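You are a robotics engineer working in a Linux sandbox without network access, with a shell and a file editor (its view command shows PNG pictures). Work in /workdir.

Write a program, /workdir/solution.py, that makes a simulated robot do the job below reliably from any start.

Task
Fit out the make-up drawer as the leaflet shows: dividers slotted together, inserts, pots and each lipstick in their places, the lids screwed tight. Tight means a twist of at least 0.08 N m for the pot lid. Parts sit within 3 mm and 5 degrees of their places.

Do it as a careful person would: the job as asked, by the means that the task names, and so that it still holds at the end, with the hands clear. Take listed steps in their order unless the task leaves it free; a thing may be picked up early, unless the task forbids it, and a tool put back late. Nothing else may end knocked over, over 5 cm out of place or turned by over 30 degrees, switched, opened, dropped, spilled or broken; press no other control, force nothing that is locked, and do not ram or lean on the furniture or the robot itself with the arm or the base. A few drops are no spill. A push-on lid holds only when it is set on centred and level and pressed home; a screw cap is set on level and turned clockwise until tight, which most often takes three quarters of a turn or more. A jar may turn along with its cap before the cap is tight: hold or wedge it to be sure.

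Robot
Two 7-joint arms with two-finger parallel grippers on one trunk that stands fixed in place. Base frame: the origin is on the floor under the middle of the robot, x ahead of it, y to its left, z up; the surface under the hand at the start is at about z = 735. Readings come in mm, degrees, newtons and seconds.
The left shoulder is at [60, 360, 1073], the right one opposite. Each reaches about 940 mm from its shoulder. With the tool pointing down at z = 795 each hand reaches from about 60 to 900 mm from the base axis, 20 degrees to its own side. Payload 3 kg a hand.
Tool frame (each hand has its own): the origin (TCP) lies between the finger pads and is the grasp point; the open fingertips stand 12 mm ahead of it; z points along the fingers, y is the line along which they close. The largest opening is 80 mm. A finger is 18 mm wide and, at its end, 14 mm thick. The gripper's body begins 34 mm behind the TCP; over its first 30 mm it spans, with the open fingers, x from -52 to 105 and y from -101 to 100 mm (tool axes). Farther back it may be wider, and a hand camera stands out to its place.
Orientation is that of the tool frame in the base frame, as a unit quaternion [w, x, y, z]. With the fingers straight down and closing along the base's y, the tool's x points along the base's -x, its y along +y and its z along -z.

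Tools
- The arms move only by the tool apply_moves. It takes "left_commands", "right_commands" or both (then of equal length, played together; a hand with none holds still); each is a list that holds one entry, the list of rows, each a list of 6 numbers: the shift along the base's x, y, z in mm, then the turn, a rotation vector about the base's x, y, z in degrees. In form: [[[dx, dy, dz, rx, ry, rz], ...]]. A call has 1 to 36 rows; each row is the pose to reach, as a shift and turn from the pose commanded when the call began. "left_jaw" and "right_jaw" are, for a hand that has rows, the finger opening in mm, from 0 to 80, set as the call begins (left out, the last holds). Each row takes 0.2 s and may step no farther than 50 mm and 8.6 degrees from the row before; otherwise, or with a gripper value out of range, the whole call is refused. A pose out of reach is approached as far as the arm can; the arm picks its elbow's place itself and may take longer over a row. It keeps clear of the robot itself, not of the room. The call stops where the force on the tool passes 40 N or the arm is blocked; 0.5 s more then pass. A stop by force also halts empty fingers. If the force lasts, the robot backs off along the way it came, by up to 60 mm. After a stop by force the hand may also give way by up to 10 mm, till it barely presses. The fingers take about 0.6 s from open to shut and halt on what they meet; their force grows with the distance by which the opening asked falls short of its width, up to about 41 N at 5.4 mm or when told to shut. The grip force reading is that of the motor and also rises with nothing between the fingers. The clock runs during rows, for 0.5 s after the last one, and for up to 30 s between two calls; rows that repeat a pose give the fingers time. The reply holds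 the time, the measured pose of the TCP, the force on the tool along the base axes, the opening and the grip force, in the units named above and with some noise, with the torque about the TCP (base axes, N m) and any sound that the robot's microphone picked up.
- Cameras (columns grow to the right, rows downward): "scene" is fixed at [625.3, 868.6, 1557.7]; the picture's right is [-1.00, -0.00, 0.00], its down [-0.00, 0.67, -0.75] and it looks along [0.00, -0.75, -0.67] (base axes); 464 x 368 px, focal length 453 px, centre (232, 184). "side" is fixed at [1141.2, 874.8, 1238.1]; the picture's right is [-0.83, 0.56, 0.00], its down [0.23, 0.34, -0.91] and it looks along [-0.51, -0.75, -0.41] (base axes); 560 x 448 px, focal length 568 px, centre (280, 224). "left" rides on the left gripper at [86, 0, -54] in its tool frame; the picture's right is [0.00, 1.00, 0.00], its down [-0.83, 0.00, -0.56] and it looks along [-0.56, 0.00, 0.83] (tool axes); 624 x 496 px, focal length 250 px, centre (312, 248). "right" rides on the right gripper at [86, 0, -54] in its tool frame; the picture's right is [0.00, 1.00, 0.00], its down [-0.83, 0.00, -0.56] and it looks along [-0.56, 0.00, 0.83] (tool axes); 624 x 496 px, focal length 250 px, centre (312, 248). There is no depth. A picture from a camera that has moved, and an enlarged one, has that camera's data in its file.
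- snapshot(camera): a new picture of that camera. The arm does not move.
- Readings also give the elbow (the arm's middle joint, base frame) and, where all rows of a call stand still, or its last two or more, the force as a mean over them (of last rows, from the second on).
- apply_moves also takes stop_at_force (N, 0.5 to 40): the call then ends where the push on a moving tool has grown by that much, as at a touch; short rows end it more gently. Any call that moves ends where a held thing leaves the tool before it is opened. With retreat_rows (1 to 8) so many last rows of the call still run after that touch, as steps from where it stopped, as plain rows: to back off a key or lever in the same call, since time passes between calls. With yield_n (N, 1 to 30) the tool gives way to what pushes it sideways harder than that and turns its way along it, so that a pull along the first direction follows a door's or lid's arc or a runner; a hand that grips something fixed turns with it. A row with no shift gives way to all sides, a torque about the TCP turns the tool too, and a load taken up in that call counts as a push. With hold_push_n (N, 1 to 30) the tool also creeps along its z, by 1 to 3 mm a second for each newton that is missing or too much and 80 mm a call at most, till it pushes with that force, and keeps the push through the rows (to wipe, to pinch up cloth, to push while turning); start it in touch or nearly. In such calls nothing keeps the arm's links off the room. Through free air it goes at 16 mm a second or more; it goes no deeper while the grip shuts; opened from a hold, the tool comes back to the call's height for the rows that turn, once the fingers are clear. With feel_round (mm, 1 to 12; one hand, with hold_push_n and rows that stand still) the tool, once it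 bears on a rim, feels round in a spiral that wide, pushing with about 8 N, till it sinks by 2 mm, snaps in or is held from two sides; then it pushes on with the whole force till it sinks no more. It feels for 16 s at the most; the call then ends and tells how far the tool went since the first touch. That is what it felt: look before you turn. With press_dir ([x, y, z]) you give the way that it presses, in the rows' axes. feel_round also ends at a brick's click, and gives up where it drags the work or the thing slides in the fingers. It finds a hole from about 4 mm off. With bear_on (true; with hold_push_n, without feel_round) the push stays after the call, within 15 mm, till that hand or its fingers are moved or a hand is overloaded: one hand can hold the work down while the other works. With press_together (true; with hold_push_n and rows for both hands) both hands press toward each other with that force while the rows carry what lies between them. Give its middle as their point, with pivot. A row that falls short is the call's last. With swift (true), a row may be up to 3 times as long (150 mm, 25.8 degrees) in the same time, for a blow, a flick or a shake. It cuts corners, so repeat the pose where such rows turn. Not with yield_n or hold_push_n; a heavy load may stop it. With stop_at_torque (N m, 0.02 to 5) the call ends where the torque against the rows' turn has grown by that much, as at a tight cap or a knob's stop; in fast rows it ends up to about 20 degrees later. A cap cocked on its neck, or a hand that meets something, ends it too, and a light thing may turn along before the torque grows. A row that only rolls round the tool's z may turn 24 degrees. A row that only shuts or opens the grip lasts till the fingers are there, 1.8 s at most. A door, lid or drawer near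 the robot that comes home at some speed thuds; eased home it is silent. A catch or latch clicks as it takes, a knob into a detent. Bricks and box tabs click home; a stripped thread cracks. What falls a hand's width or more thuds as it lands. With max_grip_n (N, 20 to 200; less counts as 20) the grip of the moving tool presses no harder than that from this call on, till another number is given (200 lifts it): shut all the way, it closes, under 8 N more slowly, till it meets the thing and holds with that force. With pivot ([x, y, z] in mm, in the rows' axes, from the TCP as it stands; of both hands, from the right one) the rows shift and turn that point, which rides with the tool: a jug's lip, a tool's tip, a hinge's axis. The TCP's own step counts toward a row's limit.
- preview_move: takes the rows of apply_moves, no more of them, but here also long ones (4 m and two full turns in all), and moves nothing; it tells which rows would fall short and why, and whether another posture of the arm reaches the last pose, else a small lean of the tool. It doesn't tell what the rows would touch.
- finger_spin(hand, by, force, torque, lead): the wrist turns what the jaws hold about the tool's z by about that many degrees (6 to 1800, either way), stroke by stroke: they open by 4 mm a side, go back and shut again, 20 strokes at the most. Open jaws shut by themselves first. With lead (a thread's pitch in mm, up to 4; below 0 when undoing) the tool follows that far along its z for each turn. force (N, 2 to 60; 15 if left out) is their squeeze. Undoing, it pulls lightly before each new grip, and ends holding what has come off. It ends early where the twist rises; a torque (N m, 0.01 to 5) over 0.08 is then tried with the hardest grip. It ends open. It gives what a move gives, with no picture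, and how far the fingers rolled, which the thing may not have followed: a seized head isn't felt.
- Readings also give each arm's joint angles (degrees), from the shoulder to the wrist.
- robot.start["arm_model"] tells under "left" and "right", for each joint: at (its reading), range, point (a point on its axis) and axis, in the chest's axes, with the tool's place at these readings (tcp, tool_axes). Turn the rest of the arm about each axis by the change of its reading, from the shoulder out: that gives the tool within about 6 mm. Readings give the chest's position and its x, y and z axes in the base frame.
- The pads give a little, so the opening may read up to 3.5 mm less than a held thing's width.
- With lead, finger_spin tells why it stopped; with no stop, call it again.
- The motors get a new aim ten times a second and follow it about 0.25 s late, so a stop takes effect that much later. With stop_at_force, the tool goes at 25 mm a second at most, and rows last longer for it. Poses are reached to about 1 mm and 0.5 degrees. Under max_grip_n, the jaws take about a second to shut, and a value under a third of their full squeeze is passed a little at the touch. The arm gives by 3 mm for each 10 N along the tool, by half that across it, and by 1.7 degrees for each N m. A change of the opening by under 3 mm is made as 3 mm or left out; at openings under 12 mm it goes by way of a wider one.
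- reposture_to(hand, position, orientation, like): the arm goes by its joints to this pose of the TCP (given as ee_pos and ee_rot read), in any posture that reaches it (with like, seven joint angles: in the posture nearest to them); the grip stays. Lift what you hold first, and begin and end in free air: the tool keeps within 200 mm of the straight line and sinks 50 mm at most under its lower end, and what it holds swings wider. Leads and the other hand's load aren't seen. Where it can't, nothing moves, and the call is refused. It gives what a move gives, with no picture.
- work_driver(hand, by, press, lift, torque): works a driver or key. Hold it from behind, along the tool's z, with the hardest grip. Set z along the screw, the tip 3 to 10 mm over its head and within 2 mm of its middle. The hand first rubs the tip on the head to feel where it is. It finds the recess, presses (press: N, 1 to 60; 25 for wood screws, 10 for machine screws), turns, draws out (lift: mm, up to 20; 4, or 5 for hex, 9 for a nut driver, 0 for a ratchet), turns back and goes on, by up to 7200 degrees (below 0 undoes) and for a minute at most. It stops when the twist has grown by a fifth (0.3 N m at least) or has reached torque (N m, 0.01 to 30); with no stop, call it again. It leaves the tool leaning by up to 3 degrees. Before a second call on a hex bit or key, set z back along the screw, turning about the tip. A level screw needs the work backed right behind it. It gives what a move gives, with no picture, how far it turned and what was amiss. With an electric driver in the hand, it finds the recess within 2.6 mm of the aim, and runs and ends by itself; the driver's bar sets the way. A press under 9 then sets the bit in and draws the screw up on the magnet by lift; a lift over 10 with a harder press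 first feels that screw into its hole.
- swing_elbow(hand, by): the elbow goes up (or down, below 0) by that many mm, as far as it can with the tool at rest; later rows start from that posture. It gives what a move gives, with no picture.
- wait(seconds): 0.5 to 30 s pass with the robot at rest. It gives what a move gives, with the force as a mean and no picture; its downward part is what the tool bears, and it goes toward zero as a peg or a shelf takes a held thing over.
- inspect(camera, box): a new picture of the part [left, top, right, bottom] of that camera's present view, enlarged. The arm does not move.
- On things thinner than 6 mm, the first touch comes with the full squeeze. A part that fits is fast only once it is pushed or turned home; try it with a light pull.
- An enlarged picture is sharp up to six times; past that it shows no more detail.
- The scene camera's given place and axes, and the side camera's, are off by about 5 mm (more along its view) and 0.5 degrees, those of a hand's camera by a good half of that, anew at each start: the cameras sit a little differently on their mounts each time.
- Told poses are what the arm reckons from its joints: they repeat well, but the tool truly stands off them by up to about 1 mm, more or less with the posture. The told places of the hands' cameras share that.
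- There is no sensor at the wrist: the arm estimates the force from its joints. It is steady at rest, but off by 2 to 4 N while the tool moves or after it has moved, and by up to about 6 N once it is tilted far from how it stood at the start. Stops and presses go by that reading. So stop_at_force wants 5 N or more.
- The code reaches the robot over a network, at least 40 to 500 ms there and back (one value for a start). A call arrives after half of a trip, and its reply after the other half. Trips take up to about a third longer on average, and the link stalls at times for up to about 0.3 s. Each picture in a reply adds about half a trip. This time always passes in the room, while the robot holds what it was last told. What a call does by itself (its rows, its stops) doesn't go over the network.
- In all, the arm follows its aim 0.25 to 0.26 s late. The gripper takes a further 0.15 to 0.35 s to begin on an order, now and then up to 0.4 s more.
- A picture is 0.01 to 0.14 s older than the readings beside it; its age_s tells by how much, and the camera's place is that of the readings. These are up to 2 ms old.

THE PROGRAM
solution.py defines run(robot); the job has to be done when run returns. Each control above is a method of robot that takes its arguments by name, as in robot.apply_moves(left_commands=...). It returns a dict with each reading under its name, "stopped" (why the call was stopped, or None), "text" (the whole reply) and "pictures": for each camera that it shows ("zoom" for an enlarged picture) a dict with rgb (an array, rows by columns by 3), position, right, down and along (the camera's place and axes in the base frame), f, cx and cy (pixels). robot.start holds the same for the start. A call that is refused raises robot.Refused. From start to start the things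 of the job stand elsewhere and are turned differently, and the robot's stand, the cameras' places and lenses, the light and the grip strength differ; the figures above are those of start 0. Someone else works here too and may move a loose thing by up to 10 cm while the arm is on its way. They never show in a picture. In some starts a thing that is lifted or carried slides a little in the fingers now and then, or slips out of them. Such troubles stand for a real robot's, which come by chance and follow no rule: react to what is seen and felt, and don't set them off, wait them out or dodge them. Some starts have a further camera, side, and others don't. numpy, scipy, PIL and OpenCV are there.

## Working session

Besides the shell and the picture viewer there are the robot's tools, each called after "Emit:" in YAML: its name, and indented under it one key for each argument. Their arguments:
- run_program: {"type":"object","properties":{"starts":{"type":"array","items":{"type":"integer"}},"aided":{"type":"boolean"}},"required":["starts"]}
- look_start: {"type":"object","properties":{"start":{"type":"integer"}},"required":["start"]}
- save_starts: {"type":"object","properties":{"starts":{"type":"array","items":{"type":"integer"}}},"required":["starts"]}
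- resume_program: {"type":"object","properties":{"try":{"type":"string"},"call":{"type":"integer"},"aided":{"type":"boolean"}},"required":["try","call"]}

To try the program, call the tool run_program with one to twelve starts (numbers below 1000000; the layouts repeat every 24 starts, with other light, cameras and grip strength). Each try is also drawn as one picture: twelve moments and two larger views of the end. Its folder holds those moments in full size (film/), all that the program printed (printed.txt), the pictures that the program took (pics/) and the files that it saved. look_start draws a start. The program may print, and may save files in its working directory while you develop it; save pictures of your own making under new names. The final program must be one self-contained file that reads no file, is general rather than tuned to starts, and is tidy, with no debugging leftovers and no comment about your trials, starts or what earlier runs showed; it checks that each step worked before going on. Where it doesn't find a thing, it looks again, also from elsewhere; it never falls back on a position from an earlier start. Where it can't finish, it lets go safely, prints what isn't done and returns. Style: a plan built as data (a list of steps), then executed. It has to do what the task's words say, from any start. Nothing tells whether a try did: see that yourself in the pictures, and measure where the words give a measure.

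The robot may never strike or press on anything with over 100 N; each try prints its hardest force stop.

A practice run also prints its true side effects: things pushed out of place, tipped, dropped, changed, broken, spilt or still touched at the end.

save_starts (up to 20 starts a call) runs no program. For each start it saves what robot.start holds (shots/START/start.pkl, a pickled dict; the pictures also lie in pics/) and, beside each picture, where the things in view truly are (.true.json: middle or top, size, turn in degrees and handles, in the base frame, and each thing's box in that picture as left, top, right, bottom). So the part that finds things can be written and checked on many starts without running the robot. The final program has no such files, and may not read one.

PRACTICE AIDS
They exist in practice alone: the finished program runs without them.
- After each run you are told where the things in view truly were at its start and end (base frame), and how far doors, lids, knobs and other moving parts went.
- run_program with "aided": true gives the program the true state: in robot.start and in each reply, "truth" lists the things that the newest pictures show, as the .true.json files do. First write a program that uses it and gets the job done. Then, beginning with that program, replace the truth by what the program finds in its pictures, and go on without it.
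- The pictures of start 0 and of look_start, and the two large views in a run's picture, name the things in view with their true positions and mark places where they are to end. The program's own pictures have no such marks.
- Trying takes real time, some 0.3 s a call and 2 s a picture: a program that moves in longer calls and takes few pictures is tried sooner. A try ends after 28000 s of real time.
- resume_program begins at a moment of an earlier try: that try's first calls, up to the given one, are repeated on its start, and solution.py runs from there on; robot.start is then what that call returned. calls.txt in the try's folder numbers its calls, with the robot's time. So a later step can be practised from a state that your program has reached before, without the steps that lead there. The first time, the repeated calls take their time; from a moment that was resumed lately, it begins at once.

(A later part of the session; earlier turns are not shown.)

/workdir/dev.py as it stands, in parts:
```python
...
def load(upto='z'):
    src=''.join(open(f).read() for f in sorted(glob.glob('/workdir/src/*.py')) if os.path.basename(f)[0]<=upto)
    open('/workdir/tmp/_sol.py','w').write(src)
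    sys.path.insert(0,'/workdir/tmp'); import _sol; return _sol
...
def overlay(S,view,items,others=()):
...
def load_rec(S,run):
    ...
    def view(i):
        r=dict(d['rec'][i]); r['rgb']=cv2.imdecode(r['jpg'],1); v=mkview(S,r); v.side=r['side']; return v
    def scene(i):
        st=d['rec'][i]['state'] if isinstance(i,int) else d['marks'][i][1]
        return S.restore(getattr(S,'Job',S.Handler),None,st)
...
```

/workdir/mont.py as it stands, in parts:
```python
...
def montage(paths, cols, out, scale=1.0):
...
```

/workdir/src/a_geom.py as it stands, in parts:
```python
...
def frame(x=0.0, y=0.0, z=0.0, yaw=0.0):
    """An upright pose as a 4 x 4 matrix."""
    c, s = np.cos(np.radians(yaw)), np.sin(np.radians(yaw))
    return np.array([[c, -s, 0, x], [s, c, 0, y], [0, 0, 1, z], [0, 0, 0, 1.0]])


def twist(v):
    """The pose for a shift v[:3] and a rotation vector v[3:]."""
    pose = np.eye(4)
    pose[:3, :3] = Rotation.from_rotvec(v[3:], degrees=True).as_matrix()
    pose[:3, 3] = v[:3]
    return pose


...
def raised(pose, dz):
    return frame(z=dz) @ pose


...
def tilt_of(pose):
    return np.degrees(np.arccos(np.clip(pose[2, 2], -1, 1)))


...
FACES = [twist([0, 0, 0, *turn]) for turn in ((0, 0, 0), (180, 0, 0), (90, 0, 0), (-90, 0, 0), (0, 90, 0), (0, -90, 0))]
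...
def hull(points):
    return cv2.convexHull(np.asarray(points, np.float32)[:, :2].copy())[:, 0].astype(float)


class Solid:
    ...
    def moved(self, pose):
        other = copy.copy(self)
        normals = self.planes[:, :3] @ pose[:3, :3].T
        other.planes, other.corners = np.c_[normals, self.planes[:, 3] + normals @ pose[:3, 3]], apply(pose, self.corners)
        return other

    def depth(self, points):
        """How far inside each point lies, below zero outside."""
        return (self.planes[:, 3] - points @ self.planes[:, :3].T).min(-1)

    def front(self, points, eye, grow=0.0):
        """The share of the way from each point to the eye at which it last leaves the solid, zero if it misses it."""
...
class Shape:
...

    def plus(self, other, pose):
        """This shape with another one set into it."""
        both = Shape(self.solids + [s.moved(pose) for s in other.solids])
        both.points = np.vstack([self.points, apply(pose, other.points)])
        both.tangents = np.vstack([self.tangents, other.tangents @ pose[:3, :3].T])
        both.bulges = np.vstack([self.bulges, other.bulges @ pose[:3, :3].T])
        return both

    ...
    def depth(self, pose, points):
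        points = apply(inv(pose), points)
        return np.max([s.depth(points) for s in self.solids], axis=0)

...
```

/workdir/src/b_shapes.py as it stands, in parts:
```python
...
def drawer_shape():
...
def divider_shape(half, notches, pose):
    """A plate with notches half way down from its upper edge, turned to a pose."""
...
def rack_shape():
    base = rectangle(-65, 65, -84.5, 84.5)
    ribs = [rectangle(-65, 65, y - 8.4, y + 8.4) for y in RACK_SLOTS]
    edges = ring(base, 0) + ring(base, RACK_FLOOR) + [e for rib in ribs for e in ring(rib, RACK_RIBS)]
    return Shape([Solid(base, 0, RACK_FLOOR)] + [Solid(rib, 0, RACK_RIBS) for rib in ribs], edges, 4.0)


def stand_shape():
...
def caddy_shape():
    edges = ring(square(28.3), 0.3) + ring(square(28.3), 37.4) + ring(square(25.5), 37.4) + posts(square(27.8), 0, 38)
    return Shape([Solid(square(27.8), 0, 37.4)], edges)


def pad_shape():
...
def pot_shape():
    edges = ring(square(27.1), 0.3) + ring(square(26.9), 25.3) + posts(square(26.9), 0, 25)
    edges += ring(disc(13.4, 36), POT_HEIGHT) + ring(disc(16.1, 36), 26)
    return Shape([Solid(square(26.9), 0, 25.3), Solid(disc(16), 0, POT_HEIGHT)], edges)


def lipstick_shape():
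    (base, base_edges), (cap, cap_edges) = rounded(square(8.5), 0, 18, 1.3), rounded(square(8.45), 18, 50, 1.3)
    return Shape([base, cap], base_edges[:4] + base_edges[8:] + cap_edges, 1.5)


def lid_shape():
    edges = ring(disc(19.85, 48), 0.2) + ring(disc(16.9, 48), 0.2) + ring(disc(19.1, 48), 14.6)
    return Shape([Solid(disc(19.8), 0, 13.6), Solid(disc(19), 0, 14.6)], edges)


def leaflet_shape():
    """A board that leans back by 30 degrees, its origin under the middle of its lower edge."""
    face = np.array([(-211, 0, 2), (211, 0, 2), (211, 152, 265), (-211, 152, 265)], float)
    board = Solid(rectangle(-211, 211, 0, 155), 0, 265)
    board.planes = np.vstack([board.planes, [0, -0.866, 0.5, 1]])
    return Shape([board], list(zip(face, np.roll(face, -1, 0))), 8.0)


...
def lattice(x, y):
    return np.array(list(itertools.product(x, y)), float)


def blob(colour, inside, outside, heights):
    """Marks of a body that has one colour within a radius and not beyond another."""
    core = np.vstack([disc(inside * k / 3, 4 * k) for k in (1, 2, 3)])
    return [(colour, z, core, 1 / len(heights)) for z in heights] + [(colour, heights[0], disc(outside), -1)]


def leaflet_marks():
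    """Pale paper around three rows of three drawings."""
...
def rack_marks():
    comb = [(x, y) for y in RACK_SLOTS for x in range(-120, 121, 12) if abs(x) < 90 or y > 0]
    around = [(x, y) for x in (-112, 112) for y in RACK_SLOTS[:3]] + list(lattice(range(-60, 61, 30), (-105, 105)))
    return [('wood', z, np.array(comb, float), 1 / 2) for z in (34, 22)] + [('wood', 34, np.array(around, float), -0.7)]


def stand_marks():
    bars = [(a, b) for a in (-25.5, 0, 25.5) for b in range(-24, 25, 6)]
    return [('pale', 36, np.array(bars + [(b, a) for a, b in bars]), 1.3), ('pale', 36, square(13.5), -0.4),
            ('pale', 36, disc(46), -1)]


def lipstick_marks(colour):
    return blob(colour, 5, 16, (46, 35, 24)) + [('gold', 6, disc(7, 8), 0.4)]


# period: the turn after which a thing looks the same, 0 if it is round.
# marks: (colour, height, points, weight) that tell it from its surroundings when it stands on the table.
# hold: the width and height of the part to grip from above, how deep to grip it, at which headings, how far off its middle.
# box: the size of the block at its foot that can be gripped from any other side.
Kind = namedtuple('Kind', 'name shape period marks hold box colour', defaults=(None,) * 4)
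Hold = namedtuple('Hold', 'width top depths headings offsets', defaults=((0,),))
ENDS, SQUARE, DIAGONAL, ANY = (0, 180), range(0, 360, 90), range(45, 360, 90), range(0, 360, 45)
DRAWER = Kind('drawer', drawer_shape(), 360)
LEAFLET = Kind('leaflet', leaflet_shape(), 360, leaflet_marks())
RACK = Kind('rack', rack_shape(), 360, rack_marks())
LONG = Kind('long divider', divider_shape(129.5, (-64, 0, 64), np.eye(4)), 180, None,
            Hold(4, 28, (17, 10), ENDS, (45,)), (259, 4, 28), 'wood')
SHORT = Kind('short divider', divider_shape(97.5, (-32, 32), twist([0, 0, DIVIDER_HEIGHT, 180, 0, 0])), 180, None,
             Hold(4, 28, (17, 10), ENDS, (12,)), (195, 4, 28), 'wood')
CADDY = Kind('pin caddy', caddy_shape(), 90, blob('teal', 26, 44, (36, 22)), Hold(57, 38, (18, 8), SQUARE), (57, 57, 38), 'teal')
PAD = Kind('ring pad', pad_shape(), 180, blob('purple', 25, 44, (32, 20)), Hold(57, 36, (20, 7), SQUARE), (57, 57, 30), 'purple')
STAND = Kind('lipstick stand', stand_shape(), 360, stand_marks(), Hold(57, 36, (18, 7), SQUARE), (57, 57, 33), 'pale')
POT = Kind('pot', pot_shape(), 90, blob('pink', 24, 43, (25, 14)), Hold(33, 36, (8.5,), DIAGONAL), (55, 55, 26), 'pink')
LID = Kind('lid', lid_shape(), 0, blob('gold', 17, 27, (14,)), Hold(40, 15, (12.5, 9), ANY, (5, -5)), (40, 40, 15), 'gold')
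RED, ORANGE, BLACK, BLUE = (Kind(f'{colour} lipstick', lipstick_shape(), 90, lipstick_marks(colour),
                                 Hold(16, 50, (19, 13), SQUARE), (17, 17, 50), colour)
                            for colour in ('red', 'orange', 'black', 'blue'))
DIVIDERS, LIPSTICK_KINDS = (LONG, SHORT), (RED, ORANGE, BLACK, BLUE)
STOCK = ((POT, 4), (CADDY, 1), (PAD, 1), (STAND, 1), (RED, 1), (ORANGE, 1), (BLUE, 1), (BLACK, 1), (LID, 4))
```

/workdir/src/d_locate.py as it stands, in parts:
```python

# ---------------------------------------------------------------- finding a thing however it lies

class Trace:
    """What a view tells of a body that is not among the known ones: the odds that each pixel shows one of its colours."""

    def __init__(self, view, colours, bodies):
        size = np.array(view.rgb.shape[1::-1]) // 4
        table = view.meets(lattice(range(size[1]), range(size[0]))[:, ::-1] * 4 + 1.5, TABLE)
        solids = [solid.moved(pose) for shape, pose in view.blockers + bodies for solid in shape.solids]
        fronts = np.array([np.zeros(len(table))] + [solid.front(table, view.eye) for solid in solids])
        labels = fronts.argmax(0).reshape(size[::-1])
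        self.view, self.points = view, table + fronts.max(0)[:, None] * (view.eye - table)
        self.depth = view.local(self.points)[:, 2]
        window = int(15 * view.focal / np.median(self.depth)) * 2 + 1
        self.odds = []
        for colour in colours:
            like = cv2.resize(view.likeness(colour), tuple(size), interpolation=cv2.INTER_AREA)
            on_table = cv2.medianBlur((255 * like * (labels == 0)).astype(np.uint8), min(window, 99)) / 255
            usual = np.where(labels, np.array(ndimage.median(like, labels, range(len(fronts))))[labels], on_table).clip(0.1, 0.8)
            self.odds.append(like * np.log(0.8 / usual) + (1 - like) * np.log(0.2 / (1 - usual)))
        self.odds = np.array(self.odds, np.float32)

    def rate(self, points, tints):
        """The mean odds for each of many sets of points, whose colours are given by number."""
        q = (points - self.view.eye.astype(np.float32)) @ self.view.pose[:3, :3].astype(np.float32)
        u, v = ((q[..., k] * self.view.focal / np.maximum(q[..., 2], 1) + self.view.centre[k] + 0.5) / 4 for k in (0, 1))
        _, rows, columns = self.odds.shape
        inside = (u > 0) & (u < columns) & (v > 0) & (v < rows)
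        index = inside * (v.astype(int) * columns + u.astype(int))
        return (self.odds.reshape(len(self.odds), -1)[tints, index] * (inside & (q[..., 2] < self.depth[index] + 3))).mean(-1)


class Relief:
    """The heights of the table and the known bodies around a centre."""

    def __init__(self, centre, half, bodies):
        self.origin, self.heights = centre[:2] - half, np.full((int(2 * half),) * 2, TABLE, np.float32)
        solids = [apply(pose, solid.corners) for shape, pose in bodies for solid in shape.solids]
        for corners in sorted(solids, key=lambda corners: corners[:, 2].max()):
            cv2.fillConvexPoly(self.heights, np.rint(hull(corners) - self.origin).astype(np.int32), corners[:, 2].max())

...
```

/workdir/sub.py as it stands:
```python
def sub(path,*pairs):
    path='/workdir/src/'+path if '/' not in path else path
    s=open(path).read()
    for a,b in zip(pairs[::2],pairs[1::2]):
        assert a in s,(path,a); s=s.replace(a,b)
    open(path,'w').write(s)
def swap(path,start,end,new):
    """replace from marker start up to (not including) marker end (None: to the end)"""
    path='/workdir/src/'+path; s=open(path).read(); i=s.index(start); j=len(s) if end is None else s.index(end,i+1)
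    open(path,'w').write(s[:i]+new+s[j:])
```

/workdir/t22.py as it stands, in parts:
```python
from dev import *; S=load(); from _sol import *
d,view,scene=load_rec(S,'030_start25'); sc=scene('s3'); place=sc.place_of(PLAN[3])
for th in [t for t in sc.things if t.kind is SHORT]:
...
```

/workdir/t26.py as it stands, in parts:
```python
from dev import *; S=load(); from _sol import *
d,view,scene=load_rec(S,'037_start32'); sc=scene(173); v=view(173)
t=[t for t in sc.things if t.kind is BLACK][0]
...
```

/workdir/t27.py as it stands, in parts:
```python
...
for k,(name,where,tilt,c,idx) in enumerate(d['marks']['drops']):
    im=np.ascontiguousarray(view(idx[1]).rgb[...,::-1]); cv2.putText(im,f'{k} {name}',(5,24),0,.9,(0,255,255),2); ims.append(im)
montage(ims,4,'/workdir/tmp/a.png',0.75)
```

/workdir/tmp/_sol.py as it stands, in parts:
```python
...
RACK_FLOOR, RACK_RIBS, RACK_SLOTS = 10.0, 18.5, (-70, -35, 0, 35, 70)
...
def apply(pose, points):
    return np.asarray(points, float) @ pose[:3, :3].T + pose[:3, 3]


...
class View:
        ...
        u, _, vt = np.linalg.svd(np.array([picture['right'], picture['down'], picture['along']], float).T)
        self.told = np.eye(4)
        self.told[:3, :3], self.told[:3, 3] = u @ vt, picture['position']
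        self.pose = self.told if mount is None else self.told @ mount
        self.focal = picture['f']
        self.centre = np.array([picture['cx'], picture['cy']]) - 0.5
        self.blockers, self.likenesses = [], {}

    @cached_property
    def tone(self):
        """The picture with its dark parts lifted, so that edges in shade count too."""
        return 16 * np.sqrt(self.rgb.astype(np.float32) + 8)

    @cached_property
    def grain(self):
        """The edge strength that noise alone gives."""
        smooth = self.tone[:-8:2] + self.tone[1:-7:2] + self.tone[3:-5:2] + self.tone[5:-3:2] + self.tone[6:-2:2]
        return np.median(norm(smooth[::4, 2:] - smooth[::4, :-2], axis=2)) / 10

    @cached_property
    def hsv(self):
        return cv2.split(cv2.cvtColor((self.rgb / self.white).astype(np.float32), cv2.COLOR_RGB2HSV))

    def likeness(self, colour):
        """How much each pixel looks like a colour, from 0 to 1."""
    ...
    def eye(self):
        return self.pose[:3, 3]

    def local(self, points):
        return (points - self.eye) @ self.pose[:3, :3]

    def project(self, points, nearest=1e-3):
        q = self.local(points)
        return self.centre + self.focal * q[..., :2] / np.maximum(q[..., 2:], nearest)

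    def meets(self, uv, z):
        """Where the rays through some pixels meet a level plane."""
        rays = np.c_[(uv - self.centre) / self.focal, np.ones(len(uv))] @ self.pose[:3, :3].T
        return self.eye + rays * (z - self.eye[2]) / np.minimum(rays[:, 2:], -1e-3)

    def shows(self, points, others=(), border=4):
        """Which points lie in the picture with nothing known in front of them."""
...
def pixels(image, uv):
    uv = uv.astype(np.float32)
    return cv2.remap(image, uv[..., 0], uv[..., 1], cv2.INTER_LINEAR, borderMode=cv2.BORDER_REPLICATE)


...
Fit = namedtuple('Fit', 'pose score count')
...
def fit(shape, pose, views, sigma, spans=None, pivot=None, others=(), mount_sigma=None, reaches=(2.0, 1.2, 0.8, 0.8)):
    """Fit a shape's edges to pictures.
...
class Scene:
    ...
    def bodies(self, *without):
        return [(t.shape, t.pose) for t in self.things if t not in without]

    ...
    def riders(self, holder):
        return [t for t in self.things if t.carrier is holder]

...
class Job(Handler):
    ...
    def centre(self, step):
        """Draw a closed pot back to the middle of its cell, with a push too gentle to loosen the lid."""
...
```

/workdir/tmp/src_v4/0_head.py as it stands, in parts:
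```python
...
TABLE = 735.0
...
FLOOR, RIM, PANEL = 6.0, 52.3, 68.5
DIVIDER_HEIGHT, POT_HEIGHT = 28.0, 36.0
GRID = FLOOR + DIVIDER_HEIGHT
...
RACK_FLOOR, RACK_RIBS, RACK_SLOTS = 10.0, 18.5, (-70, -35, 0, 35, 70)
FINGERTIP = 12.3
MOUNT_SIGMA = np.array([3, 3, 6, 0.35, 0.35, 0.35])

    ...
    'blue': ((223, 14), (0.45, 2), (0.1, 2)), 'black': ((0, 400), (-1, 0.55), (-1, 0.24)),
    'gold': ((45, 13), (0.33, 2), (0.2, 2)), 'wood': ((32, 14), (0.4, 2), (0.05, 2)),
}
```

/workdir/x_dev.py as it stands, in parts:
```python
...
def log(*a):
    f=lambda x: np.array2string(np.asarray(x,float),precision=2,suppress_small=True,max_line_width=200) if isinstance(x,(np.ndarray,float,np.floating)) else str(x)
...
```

View /workdir/tmp/a.png

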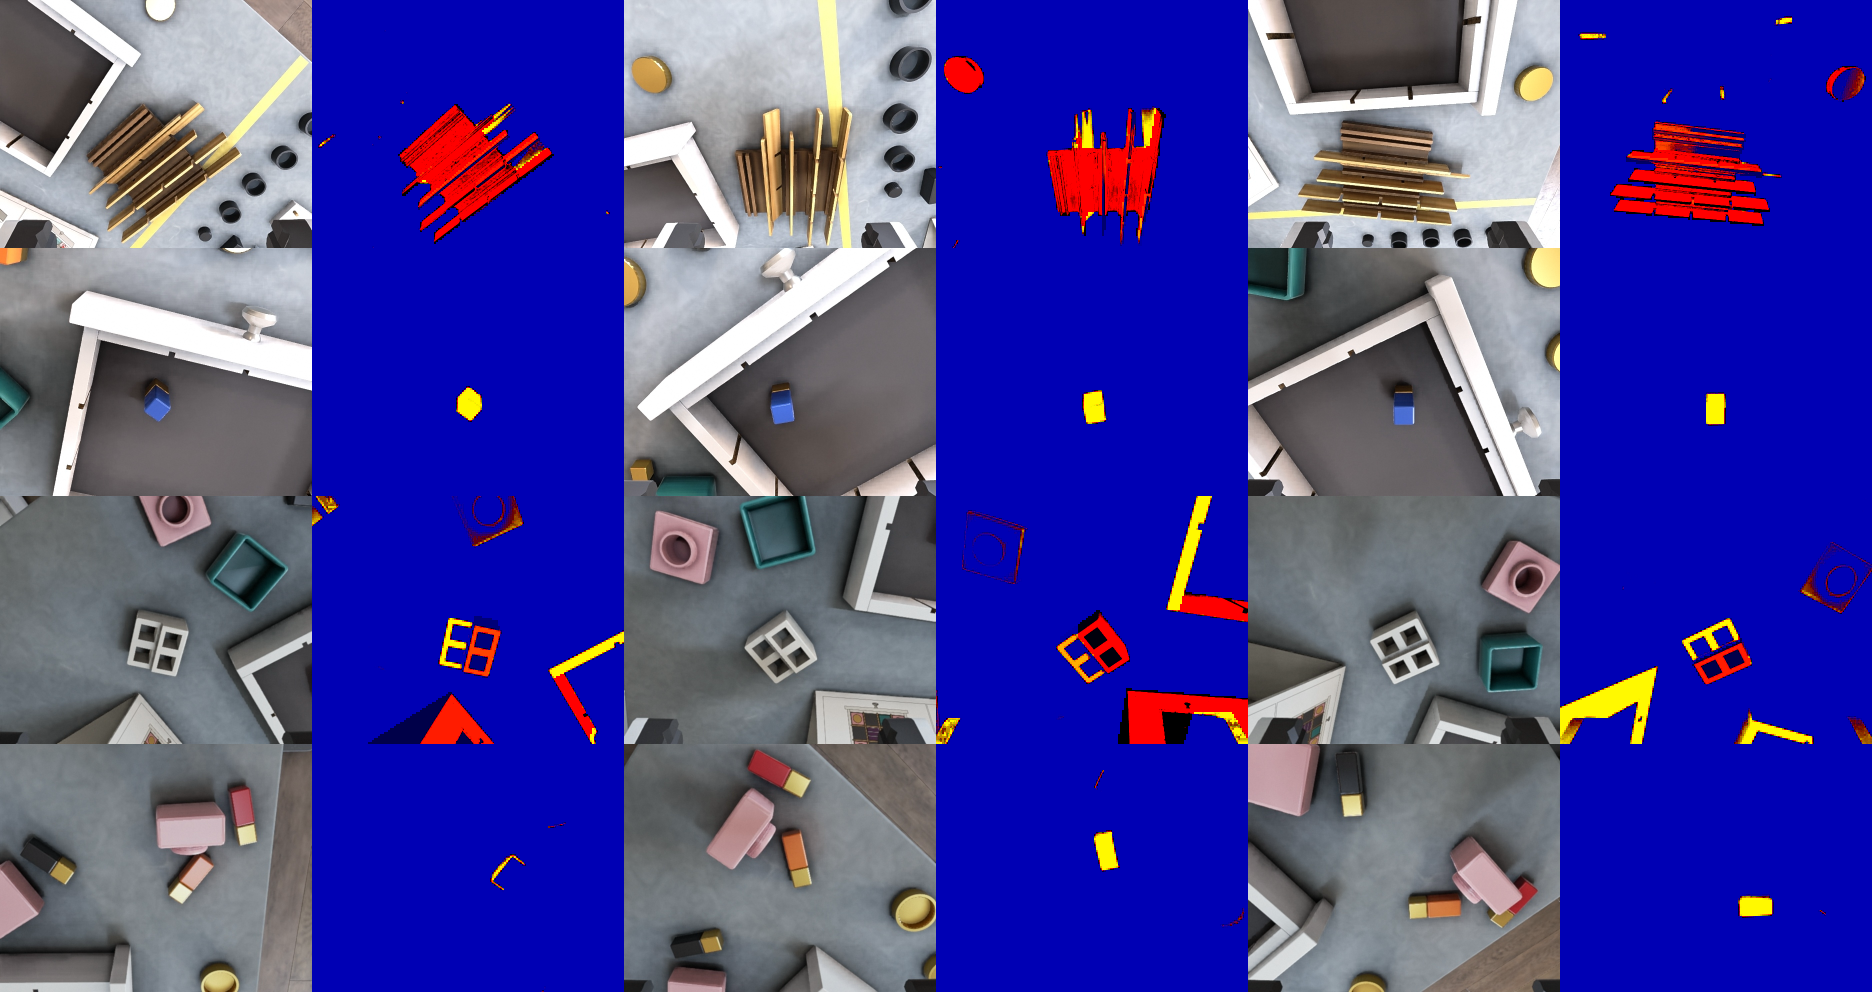

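```bash
cd /workdir; cat > t30.py <<'EOF'
from dev import *; S=load(); import time
import matplotlib
for run in ['028_start0','028_start14','030_start25','030_start26','030_start27','037_start26','037_start32','027_start2','026_start12']:
    try: d,view,scene=load_rec(S,run); sc=scene('s1')
    except Exception as e: print(run,'x',repr(e)[:50]); continue
    out={}
    for i in range(min(22,len(d['rec']))):
        v=view(i); v.white=sc.arms[v.side=='right'].white
        v.pose=v.told@sc.arms[v.side=='right'].mount
        rack=S.apply(sc.rack.pose,[(x,y+17.5,10) for y in S.RACK_SLOTS[:4] for x in range(-55,56,5)]+[(x,y+s*5.5,18.5) for y in S.RACK_SLOTS for s in(-1,1) for x in range(-55,56,5)])
        div=np.vstack([S.apply(t.pose,[(x,s*2.9,z) for x in range(-90,91,9) for s in(-1,1) for z in(15,21)]) for t in sc.riders(sc.rack)])
        top=np.vstack([S.apply(t.pose,[(x,0,28.9) for x in range(-90,91,9)]) for t in sc.riders(sc.rack)])
        for n,p in (('rack',rack+[0,0,.9]),('div',div),('top',top)):
            p=p[v.shows(p,sc.bodies())]
            if len(p): out.setdefault((v.side,n),[]).append(np.c_[[S.pixels(c,v.project(p)[None])[0] for c in v.hsv]].T)
    for side in ('left','right'):
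        print(run,side[0],' | '.join(n+' '+' '.join('%.2f/%.2f/%.2f'%tuple(np.percentile(np.vstack(out[side,n])[:,c],[15,50,85])) if c else '%.0f/%.0f/%.0f'%tuple(np.percentile(np.vstack(out[side,n])[:,c],[15,50,85])) for c in range(3)) for n in ('rack','div','top') if (side,n) in out))
EOF
sed -i '/import matplotlib/d' t30.py; python3 t30.py
```

```text
028_start0 l rack 28/31/34 0.36/0.44/0.53 0.35/0.41/0.46 | div 27/31/35 0.60/0.76/0.88 0.19/0.27/0.39 | top 36/39/42 0.25/0.32/0.39 0.81/0.90/0.99
028_start0 r rack 28/30/32 0.41/0.46/0.50 0.37/0.43/0.49 | div 29/32/34 0.59/0.71/0.82 0.26/0.33/0.45 | top 35/38/40 0.27/0.36/0.42 0.65/0.77/0.85
028_start14 l rack 25/29/32 0.24/0.35/0.45 0.36/0.43/0.50 | div 29/32/35 0.55/0.69/0.82 0.22/0.29/0.42 | top 37/39/42 0.25/0.31/0.38 0.83/0.92/1.00
028_start14 r rack 28/30/31 0.36/0.42/0.48 0.39/0.47/0.56 | div 31/33/35 0.54/0.69/0.84 0.27/0.36/0.50 | top 33/36/39 0.24/0.34/0.46 0.53/0.81/0.97
030_start25 l rack 27/31/35 0.28/0.40/0.50 0.34/0.41/0.48 | div 29/32/36 0.54/0.71/0.86 0.20/0.28/0.39 | top 37/39/42 0.22/0.31/0.39 0.81/0.90/1.00
030_start25 r rack 28/31/33 0.34/0.39/0.45 0.36/0.42/0.50 | div 29/33/36 0.56/0.71/0.80 0.24/0.30/0.42 | top 37/39/42 0.21/0.31/0.35 0.81/0.87/0.92
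030_start26 l rack 28/32/34 0.45/0.51/0.57 0.26/0.32/0.39 | div 31/34/36 0.54/0.73/0.88 0.22/0.32/0.47 | top 33/35/38 0.28/0.37/0.44 0.58/0.72/0.83
030_start26 r rack 27/31/33 0.36/0.46/0.55 0.25/0.34/0.41 | div 29/33/35 0.59/0.73/0.84 0.22/0.31/0.47 | top 35/38/41 0.28/0.37/0.44 0.72/0.81/0.90
030_start27 l rack 28/31/35 0.28/0.37/0.45 0.35/0.42/0.50 | div 29/33/36 0.54/0.69/0.79 0.23/0.30/0.40 | top 38/40/43 0.22/0.29/0.37 0.84/0.92/0.99
030_start27 r rack 28/30/33 0.34/0.38/0.44 0.39/0.45/0.50 | div 28/32/36 0.58/0.73/0.84 0.22/0.28/0.41 | top 33/39/46 0.16/0.27/0.38 0.75/0.91/1.00
037_start26 l rack 29/31/33 0.46/0.52/0.57 0.25/0.31/0.37 | div 30/33/35 0.54/0.72/0.87 0.22/0.32/0.48 | top 32/34/37 0.30/0.37/0.44 0.59/0.72/0.83
037_start26 r rack 27/30/32 0.36/0.44/0.54 0.26/0.34/0.40 | div 29/33/35 0.59/0.73/0.84 0.23/0.31/0.45 | top 35/38/40 0.27/0.35/0.43 0.74/0.83/0.90
037_start32 l rack 26/29/32 0.38/0.45/0.55 0.31/0.37/0.43 | div 28/31/34 0.52/0.67/0.77 0.24/0.32/0.46 | top 35/41/51 0.21/0.29/0.38 0.85/0.94/0.99
037_start32 r rack 28/30/33 0.36/0.44/0.50 0.31/0.37/0.43 | div 30/33/35 0.51/0.66/0.76 0.25/0.33/0.49 | top 36/38/40 0.22/0.34/0.40 0.76/0.84/0.97
027_start2 x FileNotFoundError(2, 'No such file or directory')
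026_start12 x KeyError('s1')
```

```bash
cd /workdir; python3 - <<'EOF'
from sub import *
sub('0_head.py',"""'wood': ((32, 14), (0.4, 2), (0.05, 2)),
""","""'wood': ((32, 14), (0.4, 2), (0.05, 2)),
    'lit wood': ((37, 11), (0.18, 0.7), (0.58, 2)),
""")
swap('b_shapes.py','# period: the turn','STOCK =','''# period: the turn after which a thing looks the same, 0 if it is round.
# marks: (colour, height, points, weight) that tell it from its surroundings when it stands on the table.
# hold: the width and height of the part to grip from above, how deep to grip it, at which headings, how far off its middle.
# box: the size of the block at its foot that can be gripped from any other side.
# coats: the colours that it shows however it lies, on what share of its skin, between which heights.
Kind = namedtuple('Kind', 'name shape period marks hold box coats', defaults=(None,) * 4)
Hold = namedtuple('Hold', 'width top depths headings offsets', defaults=((0,),))
Coat = namedtuple('Coat', 'colour share low high', defaults=(0.8, 0, 99))
ENDS, SQUARE, DIAGONAL, ANY = (0, 180), range(0, 360, 90), range(45, 360, 90), range(0, 360, 45)
BEECH = (Coat('lit wood', 0.55), Coat('wood', 0.45))
DRAWER = Kind('drawer', drawer_shape(), 360)
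LEAFLET = Kind('leaflet', leaflet_shape(), 360, leaflet_marks())
RACK = Kind('rack', rack_shape(), 360, rack_marks())
LONG = Kind('long divider', divider_shape(129.5, (-64, 0, 64), np.eye(4)), 180, None,
            Hold(4, 28, (17, 10), ENDS, (45,)), (259, 4, 28), BEECH)
SHORT = Kind('short divider', divider_shape(97.5, (-32, 32), twist([0, 0, DIVIDER_HEIGHT, 180, 0, 0])), 180, None,
             Hold(4, 28, (17, 10), ENDS, (12,)), (195, 4, 28), BEECH)
CADDY = Kind('pin caddy', caddy_shape(), 90, blob('teal', 26, 44, (36, 22)),
             Hold(57, 38, (18, 8), SQUARE), (57, 57, 38), (Coat('teal'),))
PAD = Kind('ring pad', pad_shape(), 180, blob('purple', 25, 44, (32, 20)),
           Hold(57, 36, (20, 7), SQUARE), (57, 57, 30), (Coat('purple'),))
STAND = Kind('lipstick stand', stand_shape(), 360, stand_marks(),
             Hold(57, 36, (18, 7), SQUARE), (57, 57, 33), (Coat('pale', 0.45),))
POT = Kind('pot', pot_shape(), 90, blob('pink', 24, 43, (25, 14)),
           Hold(33, 36, (8.5,), DIAGONAL), (55, 55, 26), (Coat('pink'),))
LID = Kind('lid', lid_shape(), 0, blob('gold', 17, 27, (14,)),
           Hold(40, 15, (12.5, 9), ANY, (5, -5)), (40, 40, 15), (Coat('gold', 0.7),))
RED, ORANGE, BLACK, BLUE = (Kind(f'{colour} lipstick', lipstick_shape(), 90, lipstick_marks(colour), Hold(16, 50, (19, 13), SQUARE),
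                                 (17, 17, 50), (Coat(colour, 0.7, 18), Coat('gold', 0.35, 0, 18)))
                            for colour in ('red', 'orange', 'black', 'blue'))
DIVIDERS = (LONG, SHORT)
''')
open('src/d_locate.py','w').write('''

# ---------------------------------------------------------------- finding a thing however it lies

class Trace:
    """What a view tells of a body that is not among the known ones: the odds that each pixel shows each of its coats."""

    def __init__(self, view, coats, bodies):
        size = np.array(view.rgb.shape[1::-1]) // 4
        table = view.meets(lattice(range(size[1]), range(size[0]))[:, ::-1] * 4 + 1.5, TABLE)
        solids = [solid.moved(pose) for shape, pose in view.blockers + bodies for solid in shape.solids]
        fronts = np.array([np.zeros(len(table))] + [solid.front(table, view.eye) for solid in solids])
        labels = fronts.argmax(0).reshape(size[::-1])
        self.view, self.size, self.points = view, size, table + fronts.max(0)[:, None] * (view.eye - table)
        self.depth, self.odds = view.local(self.points)[:, 2], []
        window = min(int(15 * view.focal / np.median(self.depth)), 49) * 2 + 1
        for colour, share, _, _ in coats:
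            like = cv2.resize(view.likeness(colour), tuple(size), interpolation=cv2.INTER_AREA)
            on_table = cv2.medianBlur((255 * like * (labels == 0)).astype(np.uint8), window) / 255
            on_bodies = np.array(ndimage.mean(like, labels, np.unique(labels)))[np.searchsorted(np.unique(labels), labels)]
            usual = np.where(labels, on_bodies, on_table).clip(0.07, share)
            self.odds.append((like * np.log(share / usual) + (1 - like) * np.log((1 - share) / (1 - usual))).ravel())

    def rate(self, points, coated):
        """The mean odds for each of many sets of points. coated tells which of the points have each coat."""
        q = (points - self.view.eye.astype(np.float32)) @ self.view.pose[:3, :3].astype(np.float32)
        u, v = ((q[..., k] * self.view.focal / np.maximum(q[..., 2], 1) + self.view.centre[k] + 0.5) / 4 for k in (0, 1))
        inside = (u > 0) & (u < self.size[0]) & (v > 0) & (v < self.size[1])
        index = inside * (v.astype(int) * self.size[0] + u.astype(int))
        seen = inside & (q[..., 2] < self.depth[index] + 3)
        return sum((odds[index] * seen) @ which for odds, which in zip(self.odds, coated)) / points.shape[1]


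class Relief:
    """The heights of the table and the known bodies around a centre."""

    def __init__(self, centre, half, bodies):
        self.origin, self.heights = centre[:2] - half, np.full((int(2 * half),) * 2, TABLE, np.float32)
        solids = [apply(pose, solid.corners) for shape, pose in bodies for solid in shape.solids]
        for corners in sorted(solids, key=lambda corners: corners[:, 2].max()):
            cv2.fillConvexPoly(self.heights, np.rint(hull(corners) - self.origin).astype(np.int32), corners[:, 2].max())

    def gap(self, points):
        """How far each set of points can sink before it lies on something."""
        columns, rows = (np.clip(points[..., k] - self.origin[k], 0, len(self.heights) - 1).astype(int) for k in (0, 1))
        return (points[..., 2] - self.heights[rows, columns]).min(-1)


def guesses(kind, views, bodies, centre, half):
    """For each side that it may lie on, the pose in which a thing best covers the patches of its colours around a centre."""
    shape, random = kind.shape, np.random.default_rng(len(views))
    body = (shape.filling - shape.middle).astype(np.float32)
    coated = [(coat.low <= shape.filling[:, 2]) & (shape.filling[:, 2] < coat.high) for coat in kind.coats]
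    traces, relief = [Trace(view, kind.coats, bodies) for view in views], Relief(centre, half + shape.size.max(), bodies)
    seeds = np.vstack([trace.points[trace.odds[0] > 0.5] for trace in traces])
    seeds = seeds[norm(seeds[:, :2] - centre[:2], axis=1) < half + shape.size.max() / 2]
    areas, levers = shape.size.prod() / shape.size, np.sqrt((body ** 2).sum(1).mean() - (body ** 2).mean(0))

    def spread(turns, middles):
        return (body @ turns.transpose(0, 2, 1) + middles[:, None]).astype(np.float32)

    def rate(turns, middles):
        points, total = spread(turns, middles), 0
        for trace in traces:
            sight = np.einsum('nij,ni->nj', turns, middles - trace.view.eye)
            total += trace.rate(points, coated) * (abs(sight) @ areas) / norm(sight, axis=1)
        return total / areas.max() / len(traces) - 0.01 * np.minimum(abs(relief.gap(points)), 10)

    found, count = [], 3000
    for face in FACES if len(seeds) else []:
        lean = Rotation.from_rotvec(random.normal(0, 0.35, (count, 3)) * [1, 1, 0] * (random.random((count, 1)) < 0.5))
        turns = (lean * Rotation.from_rotvec(random.random((count, 1)) * [0, 0, 2 * np.pi])).as_matrix() @ face[:3, :3]
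        middles = random.choice(seeds, count) - np.einsum('nij,nj->ni', turns, random.choice(body, count))
        middles[:, 2] -= relief.gap(spread(turns, middles))
        for step in np.geomspace(5, 0.5, 18):
            best = np.argsort(-rate(turns, middles))[:40].repeat(12)
            moves = random.normal(0, step, (len(best), 6)) * (random.random((len(best), 6)) < 0.6)
            moves[::12] = 0
            middles = middles[best] + np.einsum('nij,nj->ni', turns[best], moves[:, :3])
            turns = turns[best] @ Rotation.from_rotvec(0.7 * moves[:, 3:] / levers).as_matrix()
        pose = np.eye(4)
        pose[:3, :3], pose[:3, 3] = turns[0], middles[0] - turns[0] @ shape.middle
        found.append((rate(turns[:1], middles[:1])[0], pose))
    return sorted(found, key=lambda guess: -guess[0])


def lean_of(pose):
    """The rotation vector that lays the side of a thing that is most nearly on top level."""
    up = max(np.vstack([pose[:3, :3].T, -pose[:3, :3].T]), key=lambda axis: axis[2])
    return Rotation.align_vectors([[0, 0, 1]], [up])[0].as_rotvec(degrees=True)


def refit(shape, pose, views, others, span=4):
    """Fit a thing anew near a pose. One that lies level may only slide and turn; one that leans may move any way."""
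    if norm(lean_of(pose)) < 0.5:
        turn = np.degrees(span / shape.size.max() * 2)
        return fit(shape, pose, views, [3, 3, 0, 0, 0, 5], [span, span, 0, 0, 0, turn], frame(*apply(pose, shape.middle)), others)
    return fit(shape, pose, views, [3, 3, 3, 6, 6, 6], None, pose @ frame(*shape.middle), others, reaches=(span, 3, 2, 1.2, 0.8, 0.8))


def locate(kind, views, bodies, centre, half):
    """The best edge fit of a thing that may lie any way up, on the table or on other things."""
    shape, rated, starts = kind.shape, guesses(kind, views, bodies, centre, half), []
    middle, yaws = frame(*shape.middle), range(0, kind.period or 1, 90 if np.ptp(shape.size[:2]) < 3 else 180)
    for rating, pose in rated:
        if rating > max(0.6 * rated[0][0], 0.05):
            starts += [pose @ middle @ flip @ frame(yaw=yaw) @ inv(middle) for flip in FACES[:2] for yaw in yaws]
    fits = [refit(shape, start, views, bodies) for start in starts]
    for found in [found for found in fits if norm(lean_of(found.pose)) < 12]:
        pivot = frame(*apply(found.pose, shape.middle))
        level = pivot @ twist([0, 0, 0, *lean_of(found.pose)]) @ inv(pivot) @ found.pose
        low = apply(level, shape.corners)[:, 2].min() - TABLE
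        floor = min(LEVELS, key=lambda z: abs(z - low))
        found = refit(shape, raised(level, (floor - low) * (abs(floor - low) < 4)), views, bodies, 3)
        fits.append(found._replace(score=found.score + 0.04))
    return max(fits, key=lambda f: (f.score - 0.35) * f.count ** 0.5, default=Fit(np.eye(4), 0, 0))
''')
sub('a_geom.py',"""    def plus(self, other, pose):""","""    @cached_property
    def filling(self):
        \"\"\"Points spread evenly through the body.\"\"\"
        counts = np.maximum(2, np.rint(self.size / (self.size.prod() / 130) ** (1 / 3))).astype(int)
        ticks = [np.linspace(0.7 - size / 2, size / 2 - 0.7, count) for size, count in zip(self.size, counts)]
        points = self.middle + list(itertools.product(*ticks))
        return points[self.depth(np.eye(4), points) > -0.5]

    def plus(self, other, pose):""")
sub('0_head.py',"FINGERTIP = 12.3\n","LEVELS = (0, FLOOR, RACK_FLOOR, RACK_RIBS, GRID, RACK_FLOOR + DIVIDER_HEIGHT, RIM)\nFINGERTIP = 12.3\n")
EOF
cat > t28.py <<'EOF'
from dev import *; S=load(); import time
from mont import montage
d,view,scene=load_rec(S,sys.argv[1]); K={k.name:k for k in vars(S).values() if isinstance(k,S.Kind)}
ims=[]; only=list(map(int,sys.argv[2:])); extra=[]
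_g=S.guesses
def g(*a):
    global G; G=_g(*a); return G
S.guesses=g
for k,(name,where,tilt,c,idx) in enumerate(d['marks']['drops']):
    if only and k not in only: continue
    V=[view(i) for i in idx]; sc=scene(idx[0]); t0=time.time()
    sc.things=[t for t in sc.things if not (t.kind is K[name] and np.linalg.norm(t.pose[:2,3]-c[:2])<3)]
    B=sc.bodies()+extra
    f=S.locate(K[name],V,B,c,130); sh=K[name].shape
    print(k,name,[round(float(g[0]),2) for g in G],'score %.2f n %d'%f[1:],'tilt %.0f lean %.1f'%(S.tilt_of(f.pose),np.linalg.norm(S.lean_of(f.pose))),'mid',S.apply(f.pose,sh.middle).round(),'low %.1f'%(S.apply(f.pose,sh.corners)[:,2].min()-735),round(time.time()-t0,1))
    for v in (V if only else V[1:2]):
        im=overlay(S,v,[(sh,f.pose)],B); cv2.putText(im,f'{k} {name}',(5,24),0,.9,(0,255,255),2); ims.append(im)
    if f.score>.5: extra.append((sh,f.pose))
montage(ims,3 if only else 4,'/workdir/tmp/a.png',1 if only else 0.75)
EOF
python3 t28.py 039_start32
```

```text
0 short divider [0.35, 0.34, 0.11, 0.11, 0.0, 0.0] score 0.73 n 383 tilt 139 lean 41.4 mid [844. 232. 758.] low 10.0 2.9
1 short divider [0.0, 0.0, 0.0, 0.0, 0.0, 0.0] score 0.00 n 0 tilt 0 lean 0.0 mid [ 0. -0. 14.] low -735.0 2.4
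2 short divider [0.39, 0.38, 0.38, 0.35, 0.0, 0.0] score 0.54 n 579 tilt 54 lean 36.4 mid [859. 210. 762.] low 15.4 2.8
3 red lipstick [1.86, 1.85, 1.84, 1.84, 1.84, 1.83] score 0.59 n 438 tilt 87 lean 16.3 mid [340.  -3. 743.] low -3.3 1.5
4 black lipstick [1.51, 1.51, 1.51, 1.5, 1.5, 1.49] score 0.80 n 468 tilt 90 lean 0.0 mid [479. -93. 743.] low -0.0 1.7
5 blue lipstick [0.99, 0.99, 0.99, 0.99, 0.98, 0.85] score 0.47 n 479 tilt 165 lean 15.2 mid [607.  36. 767.] low 6.0 1.5
6 pot [1.58, 1.58, 1.58, 1.57, 1.56, 1.49] score 0.39 n 582 tilt 88 lean 19.4 mid [360. -25. 767.] low -2.4 1.5
7 pot [1.65, 1.65, 1.57, 1.47, 1.46, 1.46] score 0.91 n 588 tilt 141 lean 39.2 mid [664.  17. 764.] low 5.1 1.8
8 lid [2.31, 2.31, 2.31, 2.3, 2.28, 2.27] score 0.72 n 337 tilt 177 lean 3.4 mid [536. 164. 742.] low -1.2 1.6
9 lid [2.12, 2.11, 2.11, 2.1, 2.1, 2.0] score 0.85 n 293 tilt 177 lean 3.4 mid [675.  74. 749.] low 5.8 1.5
10 pin caddy [2.73, 2.73, 2.53, 2.5, 2.5, 2.46] score 0.80 n 929 tilt 1 lean 1.2 mid [ 563. -141.  755.] low 0.8 1.7
11 lipstick stand [0.94, 0.89, 0.88, 0.84, 0.81, 0.81] score 0.86 n 1181 tilt 0 lean 0.0 mid [ 663. -212.  755.] low 0.0 3.4
12 ring pad [1.68, 1.67, 1.6, 1.53, 1.52, 1.49] score 0.42 n 615 tilt 90 lean 0.0 mid [689. -42. 773.] low 10.0 2.6
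13 lid [2.02, 2.02, 2.02, 2.02, 2.02, 2.0] score 0.71 n 333 tilt 177 lean 2.7 mid [459. 126. 744.] low 0.3 1.5
14 pot [1.97, 1.97, 1.96, 1.96, 1.96, 1.91] score 0.98 n 367 tilt 180 lean 0.0 mid [ 533. -100.  753.] low -0.0 1.7
15 orange lipstick [1.27, 1.27, 1.27, 1.27, 1.27, 1.26] score 0.87 n 465 tilt 90 lean 0.0 mid [395.  16. 743.] low 0.0 1.6
```

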